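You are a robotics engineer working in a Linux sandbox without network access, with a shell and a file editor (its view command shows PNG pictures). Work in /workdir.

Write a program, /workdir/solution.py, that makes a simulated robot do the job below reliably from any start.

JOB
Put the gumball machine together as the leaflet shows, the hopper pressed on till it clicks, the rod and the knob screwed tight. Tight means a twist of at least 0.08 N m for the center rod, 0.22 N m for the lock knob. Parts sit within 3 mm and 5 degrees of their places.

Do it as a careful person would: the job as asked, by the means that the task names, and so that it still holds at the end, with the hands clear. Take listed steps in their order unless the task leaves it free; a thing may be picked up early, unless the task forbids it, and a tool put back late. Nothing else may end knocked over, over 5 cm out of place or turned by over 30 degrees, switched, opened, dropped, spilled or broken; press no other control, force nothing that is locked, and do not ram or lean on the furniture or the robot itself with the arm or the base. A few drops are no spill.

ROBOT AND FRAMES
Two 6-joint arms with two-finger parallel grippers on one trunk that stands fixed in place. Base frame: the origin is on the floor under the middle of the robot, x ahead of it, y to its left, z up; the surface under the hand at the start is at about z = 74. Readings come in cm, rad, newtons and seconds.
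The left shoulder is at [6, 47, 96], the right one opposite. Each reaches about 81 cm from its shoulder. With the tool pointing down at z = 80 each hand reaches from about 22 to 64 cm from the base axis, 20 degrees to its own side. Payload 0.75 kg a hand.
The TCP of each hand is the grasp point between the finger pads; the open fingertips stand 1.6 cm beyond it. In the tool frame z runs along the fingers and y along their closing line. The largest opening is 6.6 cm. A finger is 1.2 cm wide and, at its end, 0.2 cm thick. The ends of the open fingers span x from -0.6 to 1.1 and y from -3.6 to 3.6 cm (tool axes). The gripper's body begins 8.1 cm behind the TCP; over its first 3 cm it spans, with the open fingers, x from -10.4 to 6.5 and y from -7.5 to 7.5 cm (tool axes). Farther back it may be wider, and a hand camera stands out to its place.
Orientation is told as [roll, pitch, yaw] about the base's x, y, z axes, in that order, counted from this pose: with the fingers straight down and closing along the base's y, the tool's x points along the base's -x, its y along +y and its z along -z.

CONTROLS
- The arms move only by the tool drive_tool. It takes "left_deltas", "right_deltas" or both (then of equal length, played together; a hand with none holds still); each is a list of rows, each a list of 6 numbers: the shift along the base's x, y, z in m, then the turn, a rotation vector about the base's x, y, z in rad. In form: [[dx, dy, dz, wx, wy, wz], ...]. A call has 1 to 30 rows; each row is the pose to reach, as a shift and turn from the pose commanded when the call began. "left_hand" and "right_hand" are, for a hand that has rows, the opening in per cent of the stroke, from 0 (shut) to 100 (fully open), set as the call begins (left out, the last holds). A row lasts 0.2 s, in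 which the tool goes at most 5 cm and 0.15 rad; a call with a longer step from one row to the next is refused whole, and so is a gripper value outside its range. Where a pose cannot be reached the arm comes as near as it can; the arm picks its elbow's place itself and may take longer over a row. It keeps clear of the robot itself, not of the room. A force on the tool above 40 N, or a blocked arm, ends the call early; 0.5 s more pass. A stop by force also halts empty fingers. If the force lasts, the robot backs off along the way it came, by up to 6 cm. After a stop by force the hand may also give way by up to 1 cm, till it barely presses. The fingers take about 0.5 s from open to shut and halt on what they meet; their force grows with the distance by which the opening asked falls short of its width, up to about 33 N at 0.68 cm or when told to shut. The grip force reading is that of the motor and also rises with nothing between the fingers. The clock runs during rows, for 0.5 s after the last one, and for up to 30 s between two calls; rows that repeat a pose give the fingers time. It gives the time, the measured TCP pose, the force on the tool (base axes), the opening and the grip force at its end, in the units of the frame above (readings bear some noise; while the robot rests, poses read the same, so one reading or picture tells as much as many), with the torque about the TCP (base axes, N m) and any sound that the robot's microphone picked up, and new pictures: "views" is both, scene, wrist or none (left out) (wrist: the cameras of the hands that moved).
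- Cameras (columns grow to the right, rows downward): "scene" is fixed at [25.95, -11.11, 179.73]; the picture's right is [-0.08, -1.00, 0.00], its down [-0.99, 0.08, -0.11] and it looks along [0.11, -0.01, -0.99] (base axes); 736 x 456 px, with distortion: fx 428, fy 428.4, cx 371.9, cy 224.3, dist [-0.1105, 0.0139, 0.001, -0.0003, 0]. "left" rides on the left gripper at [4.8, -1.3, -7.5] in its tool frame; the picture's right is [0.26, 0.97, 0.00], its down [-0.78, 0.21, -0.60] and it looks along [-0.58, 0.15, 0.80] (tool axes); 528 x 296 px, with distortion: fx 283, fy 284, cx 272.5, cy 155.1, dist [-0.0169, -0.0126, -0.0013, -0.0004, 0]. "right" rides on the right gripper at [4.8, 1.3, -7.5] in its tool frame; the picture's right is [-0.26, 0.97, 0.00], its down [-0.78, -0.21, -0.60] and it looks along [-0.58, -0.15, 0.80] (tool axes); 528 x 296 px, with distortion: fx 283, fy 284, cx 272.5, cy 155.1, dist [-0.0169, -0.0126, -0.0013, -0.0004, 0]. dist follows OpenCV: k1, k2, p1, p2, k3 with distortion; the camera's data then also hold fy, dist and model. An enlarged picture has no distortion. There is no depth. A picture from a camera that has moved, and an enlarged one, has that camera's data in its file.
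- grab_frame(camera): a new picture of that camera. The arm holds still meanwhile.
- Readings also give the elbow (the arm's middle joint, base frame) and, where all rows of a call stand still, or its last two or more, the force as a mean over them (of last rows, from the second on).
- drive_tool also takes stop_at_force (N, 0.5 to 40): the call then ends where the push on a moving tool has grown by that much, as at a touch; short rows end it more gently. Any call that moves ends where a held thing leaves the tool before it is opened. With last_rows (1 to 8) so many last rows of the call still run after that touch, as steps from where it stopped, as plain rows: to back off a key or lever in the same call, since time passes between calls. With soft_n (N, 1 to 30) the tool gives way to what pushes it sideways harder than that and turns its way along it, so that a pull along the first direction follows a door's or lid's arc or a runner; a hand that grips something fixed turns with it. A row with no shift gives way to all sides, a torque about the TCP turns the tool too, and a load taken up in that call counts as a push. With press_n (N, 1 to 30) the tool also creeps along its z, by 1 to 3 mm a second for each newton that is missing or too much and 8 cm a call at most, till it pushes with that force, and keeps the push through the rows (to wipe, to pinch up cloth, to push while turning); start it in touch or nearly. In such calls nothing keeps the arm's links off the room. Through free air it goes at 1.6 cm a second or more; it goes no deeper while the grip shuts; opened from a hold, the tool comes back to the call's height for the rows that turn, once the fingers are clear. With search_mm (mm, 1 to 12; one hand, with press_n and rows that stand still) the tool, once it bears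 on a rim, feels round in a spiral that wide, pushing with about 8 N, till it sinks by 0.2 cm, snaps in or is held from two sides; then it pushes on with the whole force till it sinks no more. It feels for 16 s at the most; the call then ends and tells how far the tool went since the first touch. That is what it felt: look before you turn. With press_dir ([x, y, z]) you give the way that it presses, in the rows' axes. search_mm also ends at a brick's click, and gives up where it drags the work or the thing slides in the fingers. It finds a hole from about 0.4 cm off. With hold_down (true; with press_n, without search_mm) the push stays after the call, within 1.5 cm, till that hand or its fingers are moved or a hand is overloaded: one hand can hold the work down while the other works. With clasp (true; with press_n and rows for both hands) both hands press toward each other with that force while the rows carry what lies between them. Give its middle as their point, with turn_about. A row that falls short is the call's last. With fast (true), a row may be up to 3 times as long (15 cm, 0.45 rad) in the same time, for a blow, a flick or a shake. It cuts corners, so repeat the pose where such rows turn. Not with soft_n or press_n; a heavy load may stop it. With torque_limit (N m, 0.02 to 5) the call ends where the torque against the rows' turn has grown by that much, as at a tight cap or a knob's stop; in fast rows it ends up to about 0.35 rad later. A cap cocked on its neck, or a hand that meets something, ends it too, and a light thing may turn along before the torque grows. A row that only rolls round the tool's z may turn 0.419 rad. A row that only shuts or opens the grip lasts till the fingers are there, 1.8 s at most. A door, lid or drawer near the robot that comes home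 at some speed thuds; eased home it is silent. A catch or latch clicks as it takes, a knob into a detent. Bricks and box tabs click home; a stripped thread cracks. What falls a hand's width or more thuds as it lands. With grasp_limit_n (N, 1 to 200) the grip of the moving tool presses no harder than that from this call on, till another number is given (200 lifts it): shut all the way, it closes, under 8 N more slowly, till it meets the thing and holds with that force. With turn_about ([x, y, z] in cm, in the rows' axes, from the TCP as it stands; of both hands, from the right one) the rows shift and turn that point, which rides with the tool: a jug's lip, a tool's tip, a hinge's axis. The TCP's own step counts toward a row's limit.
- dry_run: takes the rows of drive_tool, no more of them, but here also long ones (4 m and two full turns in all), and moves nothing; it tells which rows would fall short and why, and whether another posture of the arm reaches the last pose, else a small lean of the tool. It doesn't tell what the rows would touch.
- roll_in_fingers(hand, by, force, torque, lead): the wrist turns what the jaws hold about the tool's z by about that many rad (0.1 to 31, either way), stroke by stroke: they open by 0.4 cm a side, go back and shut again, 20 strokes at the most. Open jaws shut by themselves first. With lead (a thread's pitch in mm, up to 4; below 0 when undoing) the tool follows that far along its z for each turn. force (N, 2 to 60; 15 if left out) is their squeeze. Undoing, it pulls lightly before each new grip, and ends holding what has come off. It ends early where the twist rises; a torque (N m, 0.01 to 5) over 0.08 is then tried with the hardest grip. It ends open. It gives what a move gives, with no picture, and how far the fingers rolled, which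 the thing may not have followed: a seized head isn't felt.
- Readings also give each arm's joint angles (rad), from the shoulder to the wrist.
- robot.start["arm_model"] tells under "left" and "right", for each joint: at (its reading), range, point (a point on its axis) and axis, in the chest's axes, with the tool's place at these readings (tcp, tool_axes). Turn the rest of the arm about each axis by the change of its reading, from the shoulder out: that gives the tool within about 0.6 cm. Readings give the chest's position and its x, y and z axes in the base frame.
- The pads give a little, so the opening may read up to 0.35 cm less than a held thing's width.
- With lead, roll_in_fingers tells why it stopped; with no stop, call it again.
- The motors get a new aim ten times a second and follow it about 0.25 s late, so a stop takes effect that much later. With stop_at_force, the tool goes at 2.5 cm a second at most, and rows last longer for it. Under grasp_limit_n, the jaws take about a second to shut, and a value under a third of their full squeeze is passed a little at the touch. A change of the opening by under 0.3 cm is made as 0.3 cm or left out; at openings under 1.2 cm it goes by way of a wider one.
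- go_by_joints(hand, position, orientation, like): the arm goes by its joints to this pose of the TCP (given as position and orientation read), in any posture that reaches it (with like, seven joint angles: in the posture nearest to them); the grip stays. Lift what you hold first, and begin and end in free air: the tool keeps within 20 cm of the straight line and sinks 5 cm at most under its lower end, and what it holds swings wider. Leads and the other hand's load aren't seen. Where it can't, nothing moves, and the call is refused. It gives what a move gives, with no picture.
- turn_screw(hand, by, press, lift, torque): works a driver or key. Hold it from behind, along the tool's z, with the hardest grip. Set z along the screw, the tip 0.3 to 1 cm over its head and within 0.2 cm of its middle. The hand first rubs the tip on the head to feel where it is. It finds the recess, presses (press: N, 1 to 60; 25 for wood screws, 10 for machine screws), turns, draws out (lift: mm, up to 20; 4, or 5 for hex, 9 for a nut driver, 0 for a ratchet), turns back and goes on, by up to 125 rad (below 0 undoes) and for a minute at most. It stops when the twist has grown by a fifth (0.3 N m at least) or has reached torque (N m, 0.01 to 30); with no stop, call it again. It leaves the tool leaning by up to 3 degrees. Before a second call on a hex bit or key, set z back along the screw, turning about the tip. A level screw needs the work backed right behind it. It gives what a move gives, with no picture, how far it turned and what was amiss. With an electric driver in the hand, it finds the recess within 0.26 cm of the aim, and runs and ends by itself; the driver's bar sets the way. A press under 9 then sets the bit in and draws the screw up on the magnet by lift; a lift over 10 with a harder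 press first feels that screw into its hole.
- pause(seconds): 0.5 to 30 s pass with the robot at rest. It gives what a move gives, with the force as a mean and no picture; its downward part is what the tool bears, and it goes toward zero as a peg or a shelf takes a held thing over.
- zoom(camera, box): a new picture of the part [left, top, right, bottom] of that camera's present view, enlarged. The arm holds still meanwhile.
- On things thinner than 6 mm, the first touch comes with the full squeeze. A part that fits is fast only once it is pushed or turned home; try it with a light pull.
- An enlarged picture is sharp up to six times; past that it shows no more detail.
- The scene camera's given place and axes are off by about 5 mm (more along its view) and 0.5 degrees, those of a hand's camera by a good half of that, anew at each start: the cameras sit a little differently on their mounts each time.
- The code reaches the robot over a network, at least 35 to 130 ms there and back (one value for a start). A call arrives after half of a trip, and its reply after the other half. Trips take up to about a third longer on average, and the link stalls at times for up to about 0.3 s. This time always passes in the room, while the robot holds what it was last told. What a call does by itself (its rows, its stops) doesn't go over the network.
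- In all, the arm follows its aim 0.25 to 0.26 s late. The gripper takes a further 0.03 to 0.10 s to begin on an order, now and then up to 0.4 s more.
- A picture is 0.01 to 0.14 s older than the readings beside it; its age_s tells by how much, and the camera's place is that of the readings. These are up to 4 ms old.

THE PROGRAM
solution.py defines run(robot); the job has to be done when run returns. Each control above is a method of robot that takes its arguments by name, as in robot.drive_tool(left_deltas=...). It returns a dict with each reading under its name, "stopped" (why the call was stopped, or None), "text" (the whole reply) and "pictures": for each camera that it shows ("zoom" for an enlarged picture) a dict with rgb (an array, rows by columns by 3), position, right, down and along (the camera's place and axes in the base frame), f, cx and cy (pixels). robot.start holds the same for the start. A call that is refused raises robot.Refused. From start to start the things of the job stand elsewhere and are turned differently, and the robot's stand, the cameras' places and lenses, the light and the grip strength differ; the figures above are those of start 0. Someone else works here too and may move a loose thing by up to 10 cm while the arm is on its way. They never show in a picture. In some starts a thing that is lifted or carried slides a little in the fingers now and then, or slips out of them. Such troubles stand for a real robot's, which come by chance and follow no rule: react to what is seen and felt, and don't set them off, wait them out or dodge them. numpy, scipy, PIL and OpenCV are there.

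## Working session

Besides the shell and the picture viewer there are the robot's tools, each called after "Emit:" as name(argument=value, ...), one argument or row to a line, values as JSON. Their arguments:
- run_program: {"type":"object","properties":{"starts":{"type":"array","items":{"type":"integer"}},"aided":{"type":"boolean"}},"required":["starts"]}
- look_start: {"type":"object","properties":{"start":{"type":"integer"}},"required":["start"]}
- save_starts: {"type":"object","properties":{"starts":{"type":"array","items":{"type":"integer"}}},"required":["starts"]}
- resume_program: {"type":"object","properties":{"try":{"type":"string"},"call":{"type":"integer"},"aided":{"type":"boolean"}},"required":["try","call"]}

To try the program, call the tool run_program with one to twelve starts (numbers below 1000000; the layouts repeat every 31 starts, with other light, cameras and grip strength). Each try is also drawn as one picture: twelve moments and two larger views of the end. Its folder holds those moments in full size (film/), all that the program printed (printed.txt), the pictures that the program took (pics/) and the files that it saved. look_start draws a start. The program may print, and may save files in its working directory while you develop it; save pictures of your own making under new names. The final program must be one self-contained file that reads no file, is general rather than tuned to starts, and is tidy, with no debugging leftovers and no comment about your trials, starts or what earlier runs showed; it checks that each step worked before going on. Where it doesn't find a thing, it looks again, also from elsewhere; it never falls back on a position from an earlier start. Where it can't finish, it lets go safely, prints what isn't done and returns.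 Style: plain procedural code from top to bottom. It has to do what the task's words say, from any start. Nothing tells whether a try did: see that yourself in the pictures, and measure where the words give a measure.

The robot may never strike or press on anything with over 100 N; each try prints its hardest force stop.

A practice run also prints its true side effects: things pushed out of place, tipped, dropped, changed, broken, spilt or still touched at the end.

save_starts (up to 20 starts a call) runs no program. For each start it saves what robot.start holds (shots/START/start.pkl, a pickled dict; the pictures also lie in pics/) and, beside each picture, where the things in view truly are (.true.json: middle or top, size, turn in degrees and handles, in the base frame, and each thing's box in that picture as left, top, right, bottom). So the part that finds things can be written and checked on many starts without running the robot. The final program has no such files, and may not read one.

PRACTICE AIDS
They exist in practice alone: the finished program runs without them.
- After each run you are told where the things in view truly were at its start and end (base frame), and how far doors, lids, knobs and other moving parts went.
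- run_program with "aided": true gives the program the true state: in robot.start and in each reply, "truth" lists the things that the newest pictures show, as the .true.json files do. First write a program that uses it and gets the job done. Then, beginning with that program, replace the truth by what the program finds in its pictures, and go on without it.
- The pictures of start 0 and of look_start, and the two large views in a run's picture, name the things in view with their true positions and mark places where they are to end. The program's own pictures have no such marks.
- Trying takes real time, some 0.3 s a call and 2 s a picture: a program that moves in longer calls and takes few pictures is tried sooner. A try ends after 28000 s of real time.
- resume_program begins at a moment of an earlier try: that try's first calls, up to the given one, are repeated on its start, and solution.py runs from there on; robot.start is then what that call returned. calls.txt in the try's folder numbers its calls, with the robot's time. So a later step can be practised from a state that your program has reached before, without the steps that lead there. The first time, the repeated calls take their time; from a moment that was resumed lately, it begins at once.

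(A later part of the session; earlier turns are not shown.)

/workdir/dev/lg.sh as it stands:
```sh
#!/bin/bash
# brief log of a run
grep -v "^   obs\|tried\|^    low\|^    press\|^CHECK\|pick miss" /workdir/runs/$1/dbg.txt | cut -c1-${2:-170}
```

Emit:
run_program(
  starts=[10,12,14,15,17,18,23,24,25,27,29,30],
  aided=true,
)

```text
start 10: the program ran to its end; ended at 2032 s after 1185 calls; force stops 0; side effects: none; picture: runs/060_start10/film.png
truly, at the start (base frame, cm): machine base middle [46.3, -16.0, 78.5], turned -90.0 degrees; coin cup middle [31.2, -3.5, 75.9], turned -55.0 degrees; coin mechanism middle [62.3, -13.4, 76.2], turned 101.0 degrees; candy wheel middle [46.4, -33.1, 75.2], turned 45.0 degrees; brush plate middle [65.2, 8.8, 74.8], turned 66.0 degrees; globe middle [59.5, -42.2, 78.8], turned -175.0 degrees; sealing ring middle [30.5, -24.2, 74.6], turned -12.0 degrees; machine lid middle [44.0, -46.6, 75.5], turned 150.0 degrees; hopper middle [37.6, 8.8, 76.5], turned -29.0 degrees; center rod middle [58.3, -27.5, 79.9], turned 90.0 degrees; lock knob middle [40.9, -5.4, 75.0], turned 33.0 degrees
truly, at the end (base frame, cm): machine base middle [43.8, -19.9, 78.5], turned -91.0 degrees; coin mechanism middle [38.7, -19.8, 80.7], turned -91.0 degrees; brush plate middle [43.9, -20.1, 85.3], turned 26.0 degrees; globe middle [43.7, -19.9, 88.4], turned -120.0 degrees; sealing ring middle [43.7, -19.8, 93.1], turned -75.0 degrees; machine lid middle [43.7, -19.8, 94.6], turned 176.0 degrees; hopper middle [43.8, -19.9, 85.0], turned -92.0 degrees; center rod middle [43.8, -19.9, 91.8], turned 102.0 degrees; lock knob middle [43.8, -19.9, 97.2], turned -105.0 degrees; green lead middle [36.0, -66.5, 74.3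]; green plug middle [46.7, -61.3, 74.6], turned -90.0 degrees; green plug middle [46.7, -71.7, 74.6], turned -90.0 degrees; green tray middle [51.6, 44.5, 75.4], turned -90.0 degrees; blue plug middle [46.8, -78.3, 74.6], turned -90.0 degrees

start 12: the program ran to its end; ended at 2026 s after 1186 calls; force stops 0; side effects: none; picture: runs/060_start12/film.png
truly, at the start (base frame, cm): machine base middle [45.6, -14.2, 78.5], turned -95.0 degrees; coin cup middle [31.3, -17.3, 75.9], turned 142.0 degrees; coin mechanism middle [33.5, 8.8, 76.2], turned 19.0 degrees; candy wheel middle [58.2, -0.6, 75.2], turned -72.0 degrees; brush plate middle [60.2, -13.7, 74.8], turned 105.0 degrees; globe middle [49.8, -50.2, 78.8], turned 140.0 degrees; sealing ring middle [29.5, -32.7, 74.6], turned 118.0 degrees; machine lid middle [45.7, -30.9, 75.5], turned 94.0 degrees; hopper middle [64.0, 17.9, 76.5], turned -134.0 degrees; center rod middle [58.3, -27.5, 79.9], turned 90.0 degrees; lock knob middle [34.0, -4.9, 75.0], turned 137.0 degrees
truly, at the end (base frame, cm): machine base middle [42.9, -17.6, 78.5], turned -96.0 degrees; coin mechanism middle [37.8, -17.1, 80.6], turned -95.0 degrees; candy wheel middle [42.9, -17.6, 84.9], turned -95.0 degrees; brush plate middle [43.0, -17.7, 85.3], turned 22.0 degrees; globe middle [43.0, -17.7, 88.4], turned 165.0 degrees; sealing ring middle [43.0, -17.6, 93.1], turned 145.0 degrees; machine lid middle [42.8, -17.7, 94.6], turned -148.0 degrees; hopper middle [42.9, -17.6, 85.0], turned 84.0 degrees; center rod middle [42.9, -17.6, 91.8], turned 114.0 degrees; lock knob middle [42.9, -17.6, 97.2], turned 8.0 degrees; green lead middle [36.0, -66.5, 74.3]; green plug middle [46.7, -61.3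, 74.6], turned -90.0 degrees; green plug middle [46.7, -71.7, 74.6], turned -90.0 degrees; green tray middle [51.6, 44.5, 75.4], turned -90.0 degrees; blue plug middle [46.8, -78.3, 74.6], turned -90.0 degrees

start 14: the program ran to its end; ended at 1824 s after 1058 calls; force stops 0; side effects: none; picture: runs/060_start14/film.png
truly, at the start (base frame, cm): machine base middle [49.7, -16.0, 78.5], turned 4.0 degrees; coin cup middle [30.2, -5.4, 75.9], turned -166.0 degrees; coin mechanism middle [56.0, 12.8, 76.2], turned 172.0 degrees; candy wheel middle [54.6, -3.0, 75.2], turned -179.0 degrees; brush plate middle [30.8, 8.3, 74.8], turned -119.0 degrees; globe middle [49.1, -42.7, 78.8], turned -112.0 degrees; sealing ring middle [31.7, -25.1, 74.6], turned 46.0 degrees; machine lid middle [30.2, -42.9, 75.5], turned 48.0 degrees; hopper middle [42.7, 6.2, 76.5], turned -9.0 degrees; center rod middle [53.3, -27.5, 79.9], turned 90.0 degrees; lock knob middle [41.2, -4.2, 75.0], turned 20.0 degrees; gumball machine leaflet middle [72.4, -19.4, 87.3], turned -95.0 degrees; green tray middle [46.6, 44.5, 75.4], turned -90.0 degrees
truly, at the end (base frame, cm): machine base middle [44.2, -18.5, 78.5], turned 5.0 degrees; coin mechanism middle [44.6, -23.7, 80.6], turned 5.0 degrees; candy wheel middle [44.2, -18.6, 84.9], turned -175.0 degrees; brush plate middle [43.9, -18.5, 85.3], turned -117.0 degrees; globe middle [44.2, -18.5, 88.4], turned -107.0 degrees; sealing ring middle [44.2, -18.6, 93.1], turned -12.0 degrees; machine lid middle [44.1, -18.5, 94.6], turned 52.0 degrees; hopper middle [44.2, -18.5, 85.0], turned 5.0 degrees; lock knob middle [44.2, -18.5, 97.2], turned 175.0 degrees; green lead middle [31.0, -66.5, 74.3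]; green plug middle [41.7, -61.3, 74.6], turned -90.0 degrees; green plug middle [41.7, -71.7, 74.6], turned -90.0 degrees; green tray middle [46.6, 44.5, 75.4], turned -90.0 degrees; blue plug middle [41.8, -78.3, 74.6], turned -90.0 degrees

start 15: the program ran to its end; ended at 2072 s after 1323 calls; force stops 0; side effects: none; picture: runs/060_start15/film.png
truly, at the start (base frame, cm): machine base middle [43.1, -2.2, 78.5], turned -91.0 degrees; coin cup middle [30.3, 13.1, 75.9], turned -75.0 degrees; coin mechanism middle [53.2, 23.9, 76.2], turned -67.0 degrees; candy wheel middle [48.6, 11.9, 75.2], turned -124.0 degrees; brush plate middle [56.9, 1.0, 74.8], turned 140.0 degrees; globe middle [58.4, -30.3, 78.8], turned -39.0 degrees; sealing ring middle [28.4, -6.3, 74.6], turned -106.0 degrees; machine lid middle [30.2, -36.6, 75.5], turned -32.0 degrees; hopper middle [38.3, 25.6, 76.5], turned -9.0 degrees; center rod middle [53.3, -12.5, 79.9], turned 90.0 degrees; green plug middle [41.7, -46.3, 74.6], turned -90.0 degrees
truly, at the end (base frame, cm): machine base middle [38.7, -18.1, 78.5], turned -92.0 degrees; coin cup middle [39.5, -18.2, 80.1], turned -92.0 degrees; coin mechanism middle [33.5, -17.9, 80.6], turned -92.0 degrees; candy wheel middle [38.9, -17.1, 85.2], turned -160.0 degrees; brush plate middle [39.0, -17.0, 85.6], turned 133.0 degrees; globe middle [37.8, -18.9, 89.6], turned -66.0 degrees; sealing ring middle [28.4, -6.3, 74.6], turned -106.0 degrees; machine lid middle [30.2, -36.6, 75.5], turned -32.0 degrees; hopper middle [38.9, -17.1, 85.3], turned -105.0 degrees; center rod middle [38.8, -17.5, 92.1], turned 105.0 degrees; lock knob middle [46.0, -30.9, 75.0], turned 118.0 degrees; green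 lead middle [31.0, -51.5, 74.3]; green plug middle [41.7, -56.7, 74.6], turned -90.0 degrees; blue plug middle [41.8, -63.3, 74.6], turned -90.0 degrees; green plug middle [41.7, -46.3, 74.6], turned -90.0 degrees; green tray middle [46.6, 59.5, 75.4], turned -90.0 degrees

start 17: the program ran to its end; ended at 2095 s after 1202 calls; force stops 0; side effects: none; picture: runs/060_start17/film.png
truly, at the start (base frame, cm): machine base middle [40.9, -9.0, 78.5], turned -105.0 degrees; coin cup middle [46.1, 23.5, 75.9], turned 33.0 degrees; coin mechanism middle [33.7, 24.2, 76.2], turned -17.0 degrees; candy wheel middle [57.2, -8.6, 75.2], turned 137.0 degrees; brush plate middle [58.0, 14.1, 74.8], turned -88.0 degrees; globe middle [47.6, -32.0, 78.8], turned 175.0 degrees; sealing ring middle [29.6, 7.7, 74.6], turned -7.0 degrees; machine lid middle [30.9, -33.7, 75.5], turned -12.0 degrees; hopper middle [45.4, 11.1, 76.5], turned 169.0 degrees; center rod middle [53.3, -17.5, 79.9], turned 90.0 degrees; lock knob middle [54.8, 6.4, 75.0], turned 2.0 degrees; gumball machine leaflet middle [76.0, -5.8, 87.3], turned -95.0 degrees
truly, at the end (base frame, cm): machine base middle [37.2, -16.3, 78.5], turned -109.0 degrees; coin cup middle [38.0, -16.6, 80.1], turned -109.0 degrees; coin mechanism middle [32.3, -14.6, 80.7], turned -109.0 degrees; candy wheel middle [37.2, -16.3, 84.9], turned 131.0 degrees; brush plate middle [37.4, -16.1, 85.3], turned 129.0 degrees; globe middle [37.2, -16.4, 88.4], turned -172.0 degrees; sealing ring middle [37.2, -16.3, 93.1], turned -118.0 degrees; machine lid middle [37.2, -16.2, 94.6], turned -4.0 degrees; hopper middle [37.2, -16.3, 85.0], turned 72.0 degrees; center rod middle [37.2, -16.3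, 91.8], turned 26.0 degrees; lock knob middle [37.2, -16.3, 97.2], turned -110.0 degrees; green lead middle [31.0, -56.5, 74.3]; green plug middle [41.7, -61.7, 74.6], turned -90.0 degrees; green plug middle [41.7, -51.3, 74.6], turned -90.0 degrees; blue plug middle [41.8, -68.3, 74.6], turned -90.0 degrees; green tray middle [46.6, 54.5, 75.4], turned -90.0 degrees

start 18: the program ran to its end; ended at 1967 s after 1165 calls; force stops 0; side effects: none; picture: runs/060_start18/film.png
truly, at the start (base frame, cm): machine base middle [45.9, -12.1, 78.5], turned 147.0 degrees; coin cup middle [41.7, 6.1, 75.9], turned 9.0 degrees; coin mechanism middle [40.5, 14.6, 76.2], turned -156.0 degrees; candy wheel middle [64.3, -7.0, 75.2], turned -119.0 degrees; brush plate middle [67.5, 23.5, 74.8], turned 55.0 degrees; globe middle [51.3, -30.2, 78.8], turned 161.0 degrees; sealing ring middle [29.3, -15.8, 74.6], turned 46.0 degrees; machine lid middle [34.8, -40.9, 75.5], turned 54.0 degrees; hopper middle [53.5, 15.8, 76.5], turned 0.0 degrees; center rod middle [58.3, -17.5, 79.9], turned 90.0 degrees; lock knob middle [31.4, 2.7, 75.0], turned -176.0 degrees
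truly, at the end (base frame, cm): machine base middle [40.1, -20.7, 78.5], turned 148.0 degrees; coin cup middle [39.7, -21.3, 80.1], turned -32.0 degrees; coin mechanism middle [42.8, -16.3, 80.7], turned 148.0 degrees; candy wheel middle [40.1, -20.7, 84.9], turned -152.0 degrees; brush plate middle [40.3, -20.9, 85.3], turned 25.0 degrees; globe middle [40.2, -20.7, 88.4], turned 159.0 degrees; sealing ring middle [40.1, -20.7, 93.1], turned 14.0 degrees; machine lid middle [40.2, -20.7, 94.6], turned 80.0 degrees; hopper middle [40.1, -20.7, 85.0], turned -32.0 degrees; center rod middle [40.1, -20.7, 91.8], turned 58.0 degrees; lock knob middle [40.1, -20.7, 97.2], turned 37.0 degrees; green lead middle [36.0, -56.5, 74.3]; green plug middle [46.7, -61.7, 74.6], turned -90.0 degrees; green plug middle [46.7, -51.3, 74.6], turned -90.0 degrees; blue plug middle [46.8, -68.3, 74.6], turned -90.0 degrees; green tray middle [51.6, 54.5, 75.4], turned -90.0 degrees

start 23: the program ran to its end; ended at 2286 s after 1316 calls; force stops 0; side effects: none; picture: runs/060_start23/film.png
truly, at the start (base frame, cm): machine base middle [47.9, -9.6, 78.5], turned -96.0 degrees; coin cup middle [29.6, 16.9, 75.9], turned 40.0 degrees; coin mechanism middle [31.9, -2.9, 76.2], turned 101.0 degrees; candy wheel middle [55.5, 4.8, 75.2], turned 74.0 degrees; brush plate middle [59.1, 19.8, 74.8], turned 173.0 degrees; globe middle [52.7, -32.4, 78.8], turned -37.0 degrees; sealing ring middle [31.9, -14.4, 74.6], turned -50.0 degrees; machine lid middle [33.8, -29.5, 75.5], turned -75.0 degrees; hopper middle [40.6, 14.5, 76.5], turned 4.0 degrees; center rod middle [58.3, -17.5, 79.9], turned 90.0 degrees; lock knob middle [58.6, -8.4, 75.0], turned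 14.0 degrees; blue plug middle [46.8, -68.3, 74.6], turned -90.0 degrees; green lead middle [36.0, -56.5, 74.3]; green plug middle [46.7, -61.7, 74.6], turned -90.0 degrees; green plug middle [46.7, -51.3, 74.6], turned -90.0 degrees
truly, at the end (base frame, cm): machine base middle [39.0, -16.9, 78.5], turned -100.0 degrees; coin cup middle [39.8, -17.0, 80.1], turned -99.0 degrees; coin mechanism middle [34.0, -16.0, 80.7], turned -100.0 degrees; candy wheel middle [39.0, -16.9, 84.9], turned 22.0 degrees; brush plate middle [39.1, -16.7, 85.3], turned 139.0 degrees; globe middle [39.0, -16.9, 88.4], turned -17.0 degrees; sealing ring middle [39.1, -17.0, 93.1], turned -31.0 degrees; machine lid middle [39.0, -17.0, 94.6], turned 66.0 degrees; hopper middle [39.0, -16.9, 85.0], turned -99.0 degrees; center rod middle [39.0, -16.9, 91.8], turned 110.0 degrees; lock knob middle [39.0, -16.9, 97.2], turned -149.0 degrees; green lead middle [36.0, -56.5, 74.3]; green plug middle [46.7, -61.7, 74.6], turned -90.0 degrees; green plug middle [46.7, -51.3, 74.6], turned -90.0 degrees; blue plug middle [46.8, -68.3, 74.6], turned -90.0 degrees; green tray middle [51.6, 54.5, 75.4], turned -90.0 degrees

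start 24: the program ran to its end; ended at 2097 s after 1197 calls; force stops 0; side effects: none; picture: runs/060_start24/film.png
truly, at the start (base frame, cm): machine base middle [41.3, -11.7, 78.5], turned 5.0 degrees; coin cup middle [33.0, -25.0, 75.9], turned 119.0 degrees; coin mechanism middle [44.0, 16.9, 76.2], turned -133.0 degrees; candy wheel middle [28.9, 19.7, 75.2], turned 30.0 degrees; brush plate middle [55.5, 18.6, 74.8], turned 90.0 degrees; globe middle [53.8, -37.1, 78.8], turned 161.0 degrees; sealing ring middle [49.2, 2.1, 74.6], turned 179.0 degrees; machine lid middle [34.0, -37.9, 75.5], turned 13.0 degrees; hopper middle [34.8, 3.7, 76.5], turned -105.0 degrees; center rod middle [53.3, -17.5, 79.9], turned 90.0 degrees; lock knob middle [27.6, -13.5, 75.0], turned -3.0 degrees
truly, at the end (base frame, cm): machine base middle [41.4, -16.4, 78.5], turned 9.0 degrees; coin mechanism middle [42.2, -21.5, 80.6], turned 9.0 degrees; candy wheel middle [41.5, -16.4, 84.9], turned 7.0 degrees; brush plate middle [41.7, -16.3, 85.3], turned 125.0 degrees; globe middle [41.5, -16.5, 88.4], turned 166.0 degrees; sealing ring middle [41.6, -16.4, 93.1], turned 157.0 degrees; machine lid middle [41.5, -16.4, 94.6], turned 15.0 degrees; hopper middle [41.4, -16.4, 85.0], turned -173.0 degrees; center rod middle [41.4, -16.4, 91.8], turned -54.0 degrees; lock knob middle [41.4, -16.4, 97.2], turned 122.0 degrees; green lead middle [31.0, -56.5, 74.3]; green plug middle [41.7, -61.7, 74.6], turned -90.0 degrees; green plug middle [41.7, -51.3, 74.6], turned -90.0 degrees; blue plug middle [41.8, -68.3, 74.6], turned -90.0 degrees; green tray middle [46.6, 54.5, 75.4], turned -90.0 degrees; price flag middle [63.8, 60.0, 78.8], turned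 -90.0 degrees

start 25: the program ran to its end; ended at 2220 s after 1307 calls; force stops 0; side effects: printer plug b was pushed out of place; printer lead was pushed out of place; picture: runs/060_start25/film.png
truly, at the start (base frame, cm): machine base middle [53.9, -16.4, 78.5], turned 172.0 degrees; coin cup middle [51.6, 0.1, 75.9], turned -141.0 degrees; coin mechanism middle [36.5, -7.6, 76.2], turned 64.0 degrees; candy wheel middle [41.4, 3.7, 75.2], turned 170.0 degrees; brush plate middle [67.1, 21.9, 74.8], turned 158.0 degrees; globe middle [62.6, -32.6, 78.8], turned 10.0 degrees; sealing ring middle [38.3, -23.3, 74.6], turned 97.0 degrees; machine lid middle [41.3, -37.2, 75.5], turned -175.0 degrees; hopper middle [42.2, 17.2, 76.5], turned -161.0 degrees; center rod middle [63.3, -17.5, 79.9], turned 90.0 degrees; lock knob middle [55.4, 9.3, 75.0], turned 118.0 degrees
truly, at the end (base frame, cm): machine base middle [45.6, -21.3, 78.5], turned 170.0 degrees; coin cup middle [45.6, -22.1, 80.1], turned 170.0 degrees; coin mechanism middle [46.5, -16.2, 80.7], turned 170.0 degrees; candy wheel middle [45.6, -21.3, 84.9], turned 110.0 degrees; brush plate middle [45.8, -21.5, 85.3], turned 49.0 degrees; globe middle [45.6, -21.2, 88.4], turned 94.0 degrees; sealing ring middle [45.7, -21.3, 93.1], turned 22.0 degrees; machine lid middle [45.7, -21.3, 94.6], turned -123.0 degrees; hopper middle [45.6, -21.3, 85.0], turned 170.0 degrees; center rod middle [45.6, -21.3, 91.8], turned 52.0 degrees; lock knob middle [45.6, -21.3, 97.2], turned 23.0 degrees; blue plug middle [51.8, -68.3, 74.6], turned -90.0 degrees; green tray middle [56.6, 54.5, 75.4], turned -90.0 degrees

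start 27: the program ran to its end; ended at 2161 s after 1236 calls; force stops 0; side effects: none; picture: runs/060_start27/film.png
truly, at the start (base frame, cm): machine base middle [46.3, -6.0, 78.5], turned -90.0 degrees; coin cup middle [39.2, 13.7, 75.9], turned 7.0 degrees; coin mechanism middle [51.2, 13.5, 76.2], turned -105.0 degrees; candy wheel middle [54.4, 23.7, 75.2], turned -14.0 degrees; brush plate middle [30.4, 5.5, 74.8], turned 7.0 degrees; globe middle [57.1, -32.6, 78.8], turned -25.0 degrees; sealing ring middle [32.0, -12.5, 74.6], turned -54.0 degrees; machine lid middle [40.1, -26.6, 75.5], turned 94.0 degrees; hopper middle [60.0, -7.8, 76.5], turned -177.0 degrees; center rod middle [58.3, -17.5, 79.9], turned 90.0 degrees; lock knob middle [59.0, 5.6, 75.0], turned 65.0 degrees; green plug middle [46.7, -51.3, 74.6], turned -90.0 degrees
truly, at the end (base frame, cm): machine base middle [41.3, -12.1, 78.5], turned -92.0 degrees; coin cup middle [42.2, -12.2, 80.1], turned -92.0 degrees; coin mechanism middle [36.2, -12.0, 80.7], turned -92.0 degrees; candy wheel middle [41.3, -12.2, 84.9], turned -31.0 degrees; brush plate middle [41.5, -12.4, 85.3], turned 26.0 degrees; globe middle [41.3, -12.2, 88.4], turned -29.0 degrees; sealing ring middle [41.3, -12.2, 93.1], turned -83.0 degrees; machine lid middle [41.2, -12.1, 94.6], turned -140.0 degrees; hopper middle [41.3, -12.1, 85.0], turned 88.0 degrees; center rod middle [41.3, -12.1, 91.8], turned 118.0 degrees; lock knob middle [41.3, -12.1, 97.2], turned -118.0 degrees; green lead middle [36.0, -56.5, 74.3]; green plug middle [46.7, -61.7, 74.6], turned -90.0 degrees; green plug middle [46.7, -51.3, 74.6], turned -90.0 degrees; blue plug middle [46.8, -68.3, 74.6],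 turned -90.0 degrees; green tray middle [51.6, 54.5, 75.4], turned -90.0 degrees

start 29: the program ran to its end; ended at 1394 s after 861 calls; force stops 0; side effects: none; picture: runs/060_start29/film.png
truly, at the start (base frame, cm): machine base middle [35.9, 5.0, 78.5], turned -83.0 degrees; coin cup middle [36.2, 21.3, 75.9], turned 145.0 degrees; coin mechanism middle [55.4, 7.0, 76.2], turned 10.0 degrees; candy wheel middle [55.4, -2.4, 75.2], turned 19.0 degrees; brush plate middle [64.4, 15.6, 74.8], turned -171.0 degrees; globe middle [55.8, -36.8, 78.8], turned 156.0 degrees; sealing ring middle [47.9, -15.6, 74.6], turned 99.0 degrees; machine lid middle [32.8, -35.4, 75.5], turned -167.0 degrees; hopper middle [50.3, 26.6, 76.5], turned -146.0 degrees; center rod middle [58.3, -17.5, 79.9], turned 90.0 degrees; lock knob middle [30.4, -13.3, 75.0], turned 174.0 degrees
truly, at the end (base frame, cm): machine base middle [32.4, -18.2, 78.5], turned -84.0 degrees; coin cup middle [33.3, -18.1, 80.1], turned 97.0 degrees; coin mechanism middle [27.3, -18.8, 80.7], turned -84.0 degrees; candy wheel middle [32.5, -18.2, 84.9], turned -20.0 degrees; brush plate middle [32.7, -18.5, 85.3], turned 36.0 degrees; globe middle [32.5, -18.2, 88.4], turned 163.0 degrees; sealing ring middle [47.9, -15.6, 74.6], turned 99.0 degrees; machine lid middle [32.8, -35.4, 75.5], turned -167.0 degrees; hopper middle [32.4, -18.2, 85.0], turned 96.0 degrees; center rod middle [32.4, -18.2, 91.8], turned 68.0 degrees; lock knob middle [40.6, -42.6, 75.0], turned 140.0 degrees; green lead middle [36.0, -56.5, 74.3]; green plug middle [46.7, -61.7, 74.6], turned -90.0 degrees; green plug middle [46.7, -51.3, 74.6], turned -90.0 degrees; blue plug middle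 [46.8, -68.3, 74.6], turned -90.0 degrees; green tray middle [51.6, 54.5, 75.4], turned -90.0 degrees

start 30: the program ran to its end; ended at 2103 s after 1243 calls; force stops 0; side effects: none; picture: runs/060_start30/film.png
truly, at the start (base frame, cm): machine base middle [46.7, 2.0, 78.5], turned -6.0 degrees; coin cup middle [36.6, 24.1, 75.9], turned 77.0 degrees; coin mechanism middle [32.1, 5.6, 76.2], turned -60.0 degrees; candy wheel middle [44.1, 15.5, 75.2], turned 95.0 degrees; brush plate middle [63.0, -9.7, 74.8], turned 79.0 degrees; globe middle [61.5, -28.4, 78.8], turned 180.0 degrees; sealing ring middle [33.1, -9.8, 74.6], turned 89.0 degrees; machine lid middle [38.4, -23.2, 75.5], turned 70.0 degrees; hopper middle [57.2, 18.0, 76.5], turned 29.0 degrees; center rod middle [58.3, -17.5, 79.9], turned 90.0 degrees; lock knob middle [43.1, -13.4, 75.0], turned 35.0 degrees; green plug middle [46.8, -51.3, 74.6], turned -90.0 degrees
truly, at the end (base frame, cm): machine base middle [43.8, -27.6, 78.5], turned -2.0 degrees; coin cup middle [43.9, -26.9, 80.1], turned 178.0 degrees; coin mechanism middle [43.7, -32.8, 80.6], turned -2.0 degrees; candy wheel middle [43.8, -27.6, 84.9], turned 52.0 degrees; brush plate middle [43.8, -28.0, 85.3], turned -4.0 degrees; globe middle [43.9, -27.6, 88.4], turned 113.0 degrees; sealing ring middle [43.8, -27.6, 93.1], turned 58.0 degrees; machine lid middle [43.8, -27.6, 94.6], turned 62.0 degrees; hopper middle [43.8, -27.6, 85.0], turned -2.0 degrees; center rod middle [43.8, -27.6, 91.8], turned 118.0 degrees; lock knob middle [43.8, -27.6, 97.2], turned -84.0 degrees; green lead middle [36.1, -56.5, 74.3]; green plug middle [46.8, -61.7, 74.6], turned -90.0 degrees; green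 plug middle [46.8, -51.3, 74.6], turned -90.0 degrees; blue plug middle [46.8, -68.3, 74.6], turned -90.0 degrees; green tray middle [51.6, 54.5, 75.4], turned -90.0 degrees
```

```bash
cd /workdir; for s in 10 12 14 15 17 18 23 24 25 27 29 30; do echo "== $s"; grep -E "trying again|Stopped|put together|SLID|pop|thud|stuck|lost|Traceback|Error" runs/060_start$s/dbg.txt | cut -c1-190; done
```

```text
== 10
   SLID plate left 0.46 0.6 [-8.4  5.8  0.4 -0.4  0.  -7.6]
   #1121 drive_tool: heard: pop
knob: the hopper has come loose; trying again
The gumball machine is put together.
== 12
wheel: the wheel didn't come between the fingers; trying again
   lost ['wheel']
knob: the knob doesn't get tight; trying again
The gumball machine is put together.
== 14
cup: the cup isn't where it was; trying again
   lost ['cup']
mechanism: the mechanism slipped out of the fingers; trying again
   lost ['mechanism']
The gumball machine is put together.
== 15
   #181 drive_tool: heard: thud | stopped in row 6 (right hand): the held thing left the tool; the commanded pose is now the measured one
mechanism: the mechanism slipped out of the fingers; trying again
   lost ['mechanism']
hopper: the hopper isn't where it was; trying again
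   lost ['hopper']
wheel: the wheel slipped out of the fingers; trying again
   lost ['wheel']
   #539 drive_tool: heard: pop
   SLID rod right 0.26 0.37 [ 0.9  3.1 -2.8 -6.6  8.2  1.1]
   SLID rod right 0.27 0.63 [-4.6 -3.8 -2.7  6.9 -8.4  0. ]
   SLID rod right 0.38 0.65 [-2.5 -1.  -6.   0.1 -0.3 -0.1]
rod: the rod slipped out of the fingers; trying again
   lost ['rod']
   SLID rod right 0.36 0.6 [ 1.   0.2 -2.2  1.3  0.6  0. ]
   SLID rod right 0.23 0.42 [-1.3 -0.9 -2.4 -0.2  4.9  1.4]
   SLID rod right 0.21 0.63 [-2.9 -1.9 -4.9  1.   0.6 -4. ]
   SLID rod right 0.31 0.63 [ 0.4 -0.6 -5.6  0.9  0.1  1.3]
   SLID rod right 0.31 0.67 [ 0.3  0.  -0.1  1.8 -0.3 -0.4]
   SLID rod right 0.28 0.58 [-2.6 -0.9 -4.5  1.  -2.8 -2.3]
rod: the rod slipped out of the fingers; trying again
   lost ['rod']
rod: the rod isn't where it was; trying again
   lost ['rod']
globe: the globe doesn't go into its place; trying again
globe: the globe slipped out of the fingers; trying again
   lost ['knob', 'globe']
globe: the globe isn't where it was; trying again
   lost ['knob', 'globe']
globe: the globe didn't come between the fingers; trying again
   lost ['knob', 'globe']
globe: the globe didn't come between the fingers; trying again
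   lost ['knob', 'globe']
Stopped: the globe didn't come between the fingers. Not done: globe, ring, lid, knob.
== 17
   SLID mechanism right 0.45 0.54 [-0.3 -1.  -2.3 -1.9  0.6 -0.2]
   SLID plate right 0.12 0.52 [-0.4 -0.1 -4.5  0.3  0.2  1.2]
The gumball machine is put together.
== 18
lid: the lid isn't where it was; trying again
   lost ['lid']
The gumball machine is put together.
== 23
plate: the plate didn't come between the fingers; trying again
   lost ['plate']
plate: the plate didn't come between the fingers; trying again
   lost ['plate']
knob: the knob doesn't get tight; trying again
The gumball machine is put together.
== 24
   SLID plate right 0.19 0.49 [-0.4 -0.  -3.2  0.   0.   2.2]
   #1090 drive_tool: heard: pop
knob: the hopper has come loose; trying again
   #1114 drive_tool: heard: pop
knob: the hopper has come loose; trying again
The gumball machine is put together.
== 25
   SLID cup right 0.43 0.51 [-0.8  0.3 -6.1 -1.2 -0.5 -0.4]
   SLID cup right 0.21 0.41 [-1.  -1.5 -2.2 -2.2  0.9 -0.5]
mechanism: the mechanism slipped out of the fingers; trying again
   lost ['mechanism']
mechanism: the mechanism isn't where it was; trying again
   lost ['mechanism']
rod: the rod isn't where it was; trying again
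   lost ['rod']
   SLID rod right 0.58 0.68 [ 0.2  0.1 -5.4  0.2 -0.2 -0.4]
   #946 drive_tool: heard: thud
The gumball machine is put together.
== 27
knob: the knob doesn't get tight; trying again
The gumball machine is put together.
== 29
   SLID rod right 0.56 0.66 [-0.4 -0.2 -0.9 -0.1 -0.1 -0.3]
globe: the globe slipped out of the fingers; trying again
   lost ['globe']
globe: the globe didn't come between the fingers; trying again
   lost ['globe']
   stuck globe
   stuck globe
   stuck globe
   stuck globe
   stuck globe
   stuck globe
globe: the globe can't be brought within reach; trying again
   lost ['globe']
   stuck globe
   stuck globe
   stuck globe
   stuck globe
   stuck globe
   stuck globe
globe: the globe can't be brought within reach; trying again
   lost ['globe']
   stuck globe
   stuck globe
   stuck globe
   stuck globe
   stuck globe
   stuck globe
globe: the globe can't be brought within reach; trying again
   lost ['globe']
   stuck globe
   stuck globe
   stuck globe
   stuck globe
   stuck globe
   stuck globe
Stopped: the globe can't be brought within reach. Not done: globe, ring, lid, knob.
== 30
lid: the lid slipped out of the fingers; trying again
   lost ['lid']
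The gumball machine is put together.
```

```bash
cd /workdir; dev/lg.sh 060_start15 200 | sed -n 1,400p | awk '/hopper_held/,/globe: /' | head -90
```

```text
(no output)
```

```bash
cd /workdir; grep -n "CHECKPOINT" runs/060_start15/dbg.txt; cat dev/cl.py
```

```text
32:CHECKPOINT cup 32
94:CHECKPOINT cup_held 98
143:CHECKPOINT cup_in 126
152:CHECKPOINT mechanism 130
197:CHECKPOINT mechanism_held 180
201:CHECKPOINT mechanism2 182
225:CHECKPOINT mechanism_held2 206
289:CHECKPOINT mechanism_in 243
300:CHECKPOINT hopper 247
338:CHECKPOINT hopper2 285
361:CHECKPOINT hopper_held 311
428:CHECKPOINT hopper_in 346
456:CHECKPOINT wheel 366
476:CHECKPOINT wheel_held 389
542:CHECKPOINT wheel2 426
580:CHECKPOINT plate 449
599:CHECKPOINT plate_held 471
685:CHECKPOINT plate_in 503
702:CHECKPOINT rod 507
720:CHECKPOINT rod_held 531
796:CHECKPOINT rod2 563
850:CHECKPOINT rod_held2 602
1103:CHECKPOINT rod3 686
1151:CHECKPOINT rod4 714
1205:CHECKPOINT rod_held3 748
1441:CHECKPOINT rod_in 822
1505:CHECKPOINT rod_run 895
1528:CHECKPOINT globe 943
1546:CHECKPOINT globe_held 965
2153:CHECKPOINT globe2 1158
2174:CHECKPOINT globe_held2 1188
2197:CHECKPOINT globe3 1194
2222:CHECKPOINT globe4 1221
2247:CHECKPOINT globe5 1252
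2274:CHECKPOINT globe6 1285
import pickle,sys,numpy as np
np.set_printoptions(precision=2,suppress=True,linewidth=200)
L=pickle.load(open('/workdir/runs/%s/log.pkl'%sys.argv[1],'rb'))['log']
a,b=int(sys.argv[2]),int(sys.argv[3])
for i in range(a-1,min(b,len(L))):
    n,kw,r=L[i]
    if n in('zoom','grab_frame'): print(i+1,n,kw.get('camera')); continue
    h='left' if 'left_deltas' in kw or kw.get('hand')=='left' else 'right'
    rows=kw.get(h+'_deltas')
    print(i+1,n[:5],h,len(rows) if rows else '',np.array(rows[-1])*[100,100,100,1,1,1] if rows else '',{k:v for k,v in kw.items() if 'deltas' not in k and k not in('position','orientation')} or '',r.get(h+'_position'),np.array(r.get(h+'_joint angles')),np.array(r.get(h+'_ft_force')).round(0),r.get('heard') or '',r['stopped'] or '')
    if len(sys.argv)>4: print(r['text'])
```

```bash
cd /workdir; sed -n '720,800p' runs/060_start15/dbg.txt | cut -c1-170; dev/py dev/cl.py 060_start15 530 545
```

```text
CHECKPOINT rod_held 531
   obs531 #536 right rod n344 m0.45 s5 [ 0.1 -0.8  0.7 -0.3  4.  -2.7]
   obs532 #536 right rod n242 m0.39 s3 [-0.6  1.9 -2.6 -9.7  0.5  3.8]
   obs533 #536 right rod n344 m0.45 s5 [ 0.1 -0.8  0.7 -0.3  4.  -2.7]
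   obs534 #536 right plate n185 m0.48 s0 [ 0.4 -0.2  0.2  0.1  0.1  0.5]
   obs535 #536 right wheel n77 m0.56 s1 [-0.6 -0.1  1.9  0.1 -0.   0.2]
   obs536 #536 right hopper n150 m0.67 s7 [-0.2  0.1 -0.4  0.   0.2 -0.4]
   obs537 #536 right mechanism none
   obs538 #536 right cup none
   obs539 #536 right base none
   obs540 #537 left base n139 m0.64 s0 [-0.1 -0.1 -0.2  0.  -0.1 -0. ]
   obs541 #537 left cup none
   obs542 #537 left mechanism n18 m0.50 s0 [ 0.  0.  0.  0. -0.  0.]
   obs543 #537 left hopper n226 m0.56 s1 [-0.   0.5  0.  -0.1 -0.  -0. ]
   obs544 #537 left wheel none
   obs545 #537 left plate n20 m0.63 s0 [-0.1  0.8  0.3  0.  -0.   0. ]
   obs546 #537 left rod n85 m0.70 s12 [-0.1  0.2  0.3  0.4 -2.2  0.6]
   over rod [-2.4 -0.3 28.1  0.2  1.4 -2. ] TRUE [-0.2 -0.1] foot 13.4 yaw 209 tilt 1 w 1.29
   #539 drive_tool: heard: pop
   obs547 #543 right rod n267 m0.26 s3 [-0.4 -0.3  0.7 -0.2  0.  -0.4]
   obs548 #543 right rod n224 m0.37 s2 [ 0.9  3.1 -2.8 -6.6  8.2  1.1]
   SLID rod right 0.26 0.37 [ 0.9  3.1 -2.8 -6.6  8.2  1.1]
   obs549 #543 right rod n224 m0.37 s2 [ 0.9  3.1 -2.8 -6.6  8.2  1.1]
   obs550 #543 right plate n206 m0.10 s2 [ 0.2  0.  -1.9  0.   0.  -0. ]
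   obs551 #543 right wheel n236 m0.08 s10 [-2.7 -0.6  5.9  0.   0.1 -0. ]
   obs552 #543 right hopper n261 m0.47 s3 [-0.4 -0.1 -0.9 -0.   0.   0.1]
   obs553 #543 right mechanism none
   obs554 #543 right cup none
   obs555 #543 right base none
   obs556 #544 left base none
   obs557 #544 left cup none
   obs558 #544 left mechanism none
   obs559 #544 left hopper n232 m0.26 s3 [-0.1  0.2  0.4 -0.1  0.  -0. ]
   obs560 #544 left wheel none
   obs561 #544 left plate n92 m0.22 s4 [-0.5  2.8  0.9  0.1 -0.   0. ]
   obs562 #544 left rod n197 m0.26 s1 [ 0.2  1.4 -1.2 -0.1  0.  -0.2]
   lined rod [-7.1 -2.1  7.2 -6.4  8.1  0.8] TRUE [-0.4 -0.1] foot 12.9 yaw 211 tilt 0 w 1.37
   obs563 #548 right rod n191 m0.27 s1 [-0.2  0.1  0.3  0.5  0.2  1.2]
   obs564 #548 right rod n301 m0.63 s2 [-4.6 -3.8 -2.7  6.9 -8.4  0. ]
   SLID rod right 0.27 0.63 [-4.6 -3.8 -2.7  6.9 -8.4  0. ]
   obs565 #548 right rod n301 m0.63 s2 [-4.6 -3.8 -2.7  6.9 -8.4  0. ]
   obs566 #548 right plate n226 m0.14 s3 [ 0.6  0.1 -2.8  0.   0.  -0. ]
   obs567 #548 right wheel n292 m0.10 s7 [-2.  -0.5  5.2  0.   0.   0.1]
   obs568 #548 right hopper n291 m0.48 s2 [-0.2 -0.1 -0.  -0.1 -0.   0. ]
   obs569 #548 right mechanism none
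   obs570 #548 right cup none
   obs571 #548 right base none
   obs572 #549 left base n41 m0.65 s0 [ 0.   0.7 -0.1  0.1  0.   0.1]
   obs573 #549 left cup none
   obs574 #549 left mechanism none
   obs575 #549 left hopper n226 m0.53 s16 [-3.1 -0.1  0.7  0.1  0.   0. ]
   obs576 #549 left wheel n63 m0.41 s4 [-5.3  2.2  2.4  0.1  0.  -0.1]
   obs577 #549 left plate n169 m0.72 s1 [-1.9  0.9  0.8 -0.1  0.  -0.1]
   obs578 #549 left rod n193 m0.82 s10 [ 3.1  0.6 -2.2 -0.1  0.1  0. ]
   other side rod [-2.1  0.6 -1.3  0.1 -0.   0.9] TRUE [-0.3 -0.1] foot 12.9 yaw 211 tilt 0 w 1.37
   obs579 #558 right rod n319 m0.38 s3 [-0.6 -0.3  0.7 -0.2 -0.   0.4]
   obs580 #558 right rod n350 m0.65 s2 [-2.5 -1.  -6.   0.1 -0.3 -0.1]
   SLID rod right 0.38 0.65 [-2.5 -1.  -6.   0.1 -0.3 -0.1]
   obs581 #558 right rod n350 m0.65 s2 [-2.5 -1.  -6.   0.1 -0.3 -0.1]
   obs582 #558 right plate n210 m0.23 s15 [-0.6  0.5 -3.1  0.   0.2  0.1]
   obs583 #558 right wheel n168 m0.35 s37 [-3.1 -0.2  1.9  0.   0.3 -0.1]
   obs584 #558 right hopper n276 m0.71 s4 [-0.3  0.1  0.3 -0.1 -0.1 -0.2]
   obs585 #558 right mechanism none
   obs586 #558 right cup none
   obs587 #558 right base none
   obs588 #559 left base none
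   obs589 #559 left cup none
   obs590 #559 left mechanism none
   obs591 #559 left hopper n212 m0.57 s1 [-0.4  0.1  0.1  0.1 -0.  -0. ]
   obs592 #559 left wheel n53 m0.59 s2 [-3.3  1.4  1.4 -0.  -0.  -0.1]
   obs593 #559 left plate n177 m0.72 s2 [-1.5  0.8  0.6 -0.   0.  -0.2]
   obs594 #559 left rod n248 m0.78 s6 [ 1.6  0.1 -2.1 -0.   0.2  1.7]
   lined rod [-0.1  0.2  0.5  0.1 -0.2  1.7] TRUE [-0.3  0. ] foot 12.9 yaw 210 tilt 0 w 1.4
   #562 drive_tool: stopped in row 5 (right hand): the held thing left the tool; the commanded pose is now the measured one
rod: the rod slipped out of the fingers; trying again
T 862.2
CHECKPOINT rod2 563
   obs595 #570 scene base n54 m0.55 s1 [ 0.9  0.4  0.4 -0.  -0.  -0. ]
   obs596 #570 scene globe n500 m0.54 s2 [-5.1  5.2  8.3  0.   0.   0.1]
   obs597 #570 scene ring n125 m0.78 s1 [ 2.8 -1.7 -9.6  0.   0.  -0.2]
   obs598 #570 scene lid n78 m0.74 s1 [-1.8  5.7 11.3  0.   0.   0.1]
530 drive right 6 [ 0.38  0.27  6.14  0.02 -0.03  0.  ]  [53.35, -11.98, 83.8] [0.63 0.98 0.   0.73 0.01 1.38 0.62] [-0. -0. -2.]  
531 zoom right
532 drive right 22 [-11.96  -4.23  11.19  -0.02  -0.01   0.39]  [42.33, -15.92, 96.57] [0.7  0.39 0.   1.35 0.02 1.34 0.3 ] [4. 3. 0.]  
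533 drive right 10 [-3.62 -1.31 -2.13 -0.02  0.02  0.12]  [38.67, -17.28, 95.86] [0.73 0.28 0.   1.55 0.03 1.26 0.2 ] [1. 2. 1.]  
534 drive left 22 [  7.41 -54.47 -15.49  -0.43  -0.74  -1.81] {'left_hand': 100.0} [37.33, 4.05, 90.57] [ 0.76  0.4   0.    1.75  0.95  0.62 -1.49] [-2.  2. -0.]  
535 drive left 3 [ 0.17 -1.4  -0.4  -0.01 -0.02 -0.03] {'left_hand': 100.0} [37.62, 2.7, 90.15] [ 0.78  0.44  0.    1.7   0.96  0.62 -1.51] [-1.  2.  1.]  
536 zoom right
537 zoom left
538 drive right 4 [-0.    0.05 -1.24 -0.01 -0.03  0.04] {'grasp_limit_n': 4} [38.73, -17.26, 94.79] [0.73 0.28 0.   1.58 0.01 1.2  0.18] [ 2. -0.  3.]  
539 drive right 8 [ 0.15 -0.21 -0.78 -0.    0.   -0.01]  [38.58, -17.18, 94.67] [0.74 0.27 0.   1.6  0.01 1.19 0.18] [0. 0. 5.] pop 
540 drive right 8 [ 0.06 -0.06 -0.64 -0.01  0.01  0.  ]  [38.56, -17.09, 94.13] [0.74 0.28 0.   1.59 0.02 1.19 0.17] [-0.  2.  4.]  
541 drive right 8 [ 0.04 -0.08 -0.08 -0.   -0.   -0.  ]  [38.54, -17.07, 93.95] [0.74 0.29 0.   1.6  0.01 1.18 0.18] [-0.  3.  4.]  
542 drive right 8 [ 0.05 -0.09  0.01 -0.   -0.    0.  ]  [38.62, -17.16, 93.96] [0.74 0.28 0.   1.6  0.01 1.18 0.18] [1. 4. 4.]  
543 zoom right
544 zoom left
545 drive left 13 [-7.82 -0.44  8.98  0.26  0.06  0.28]  [30.12, 1.89, 97.43] [ 1.04  0.26  0.    1.58  0.14  0.85 -0.34] [ 0. -1. -3.]  
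```

```bash
cd /workdir; sed -n '702,720p' runs/060_start15/dbg.txt | cut -c1-170; dev/py dev/cl.py 060_start15 515 533; dev/py dev/sh.py 060_start15 "[528,531,546,547]" "gamma=.8"; cat dev/sh.py
```

```text
CHECKPOINT rod 507
   obs518 #514 scene base n55 m0.56 s0 [-0.7  1.   2.7  0.   0.   0.1]
   obs519 #514 scene globe n500 m0.55 s3 [-6.   5.8 10.  -0.   0.   0.1]
   obs520 #514 scene ring n125 m0.78 s1 [ 2.8 -1.7 -9.5  0.   0.  -0.2]
   obs521 #514 scene lid n78 m0.74 s1 [-1.8  5.6 11.2  0.   0.   0.1]
   obs522 #514 scene knob none
   obs523 #515 scene knob n64 m0.75 s0 [ 0.3 -0.5 -1.5  0.   0.  -0. ]
   fetch rod 0.7 0
   obs524 #517 right rod n231 m0.62 s4 [-2.   2.6 -0.7 -0.3 -0.9 -1.9]
   obs525 #518 right rod n340 m0.61 s1 [ 0.   0.   0.3 -0.  -0.3  0.6]
   obs526 #520 right rod n373 m0.57 s1 [ 0.1 -0.1  0.9  0.   0.   0.4]
   obs527 #524 right rod n329 m0.67 s3 [ 0.3 -0.5 -1.5 -0.   0.1 -0.4]
   pick miss [ 0.6 -0.1  0.6 -0.1 -0.1  0.1]
   width rod 1.29
   obs528 #531 right rod n325 m0.66 s0 [ 0.7 -0.4  0.2 -0.2 -0.4  0.7]
   obs529 #531 right rod n337 m0.68 s0 [ 1.1 -0.5  0.8 -0.9 -2.6  1.2]
   obs530 #531 right rod n325 m0.66 s0 [ 0.7 -0.4  0.2 -0.2 -0.4  0.7]
T 801.3
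CHECKPOINT rod_held 531
515 zoom scene
516 drive right 19 [ 17.39  47.47 -16.51   0.04   0.04   0.39] {'grasp_limit_n': 200, 'right_hand': 100.0} [48.65, -10.81, 89.7] [0.69 0.77 0.   0.93 0.03 1.4  0.66] [0. 0. 1.]  
517 zoom right
518 zoom right
519 drive right 6 [ 5.04 -1.39 -0.58 -0.01 -0.04 -0.02]  [53.27, -11.96, 88.6] [0.64 0.93 0.   0.66 0.01 1.49 0.62] [-6. -4.  0.]  
520 zoom right
521 drive right 2 [0. 0. 0. 0. 0. 0.] {'right_hand': 69.54545454545455} [53.4, -12.05, 88.62] [0.64 0.93 0.   0.65 0.   1.49 0.62] [-3. -2. -1.]  
522 drive right 8 [-0.11  0.01 -0.39 -0.    0.    0.01]  [53.27, -11.92, 88.42] [0.64 0.93 0.   0.66 0.01 1.49 0.62] [-2. -2.  1.]  
523 drive right 11 [ 0.22  0.08 -7.52  0.   -0.    0.  ]  [53.46, -11.92, 80.79] [0.64 1.   0.   0.79 0.01 1.29 0.61] [2. 1. 2.]  
524 zoom right
525 drive right 8 [-0.04 -0.   -0.27  0.    0.   -0.01]  [53.33, -12.03, 80.17] [0.63 1.   0.   0.81 0.01 1.27 0.63] [-0. -0.  1.]  
526 drive right 8 [0.07 0.09 0.34 0.   0.   0.  ]  [53.43, -11.86, 80.79] [0.63 1.   0.   0.79 0.01 1.29 0.62] [-5. -4.  0.]  
527 drive right 8 [-0.01 -0.03 -0.12 -0.   -0.    0.  ]  [53.51, -11.81, 80.86] [0.64 1.   0.   0.78 0.01 1.29 0.62] [ 0. -1.  1.]  
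528 drive right 8 [-0.05 -0.05 -0.16 -0.    0.   -0.  ]  [53.47, -11.93, 80.61] [0.64 1.   0.   0.79 0.01 1.28 0.62] [-2. -2.  0.]  
529 drive right 6 [0. 0. 0. 0. 0. 0.] {'grasp_limit_n': 200, 'right_hand': 0.0} [53.51, -11.9, 80.56] [0.63 1.   0.   0.79 0.01 1.28 0.62] [2. 2. 9.]  
530 drive right 6 [ 0.38  0.27  6.14  0.02 -0.03  0.  ]  [53.35, -11.98, 83.8] [0.63 0.98 0.   0.73 0.01 1.38 0.62] [-0. -0. -2.]  
531 zoom right
532 drive right 22 [-11.96  -4.23  11.19  -0.02  -0.01   0.39]  [42.33, -15.92, 96.57] [0.7  0.39 0.   1.35 0.02 1.34 0.3 ] [4. 3. 0.]  
533 drive right 10 [-3.62 -1.31 -2.13 -0.02  0.02  0.12]  [38.67, -17.28, 95.86] [0.73 0.28 0.   1.55 0.03 1.26 0.2 ] [1. 2. 1.]  
from load import *
a=sys.argv; show(a[1],eval(a[2]),**eval('dict(%s)'%(a[3] if len(a)>3 else '')))
```

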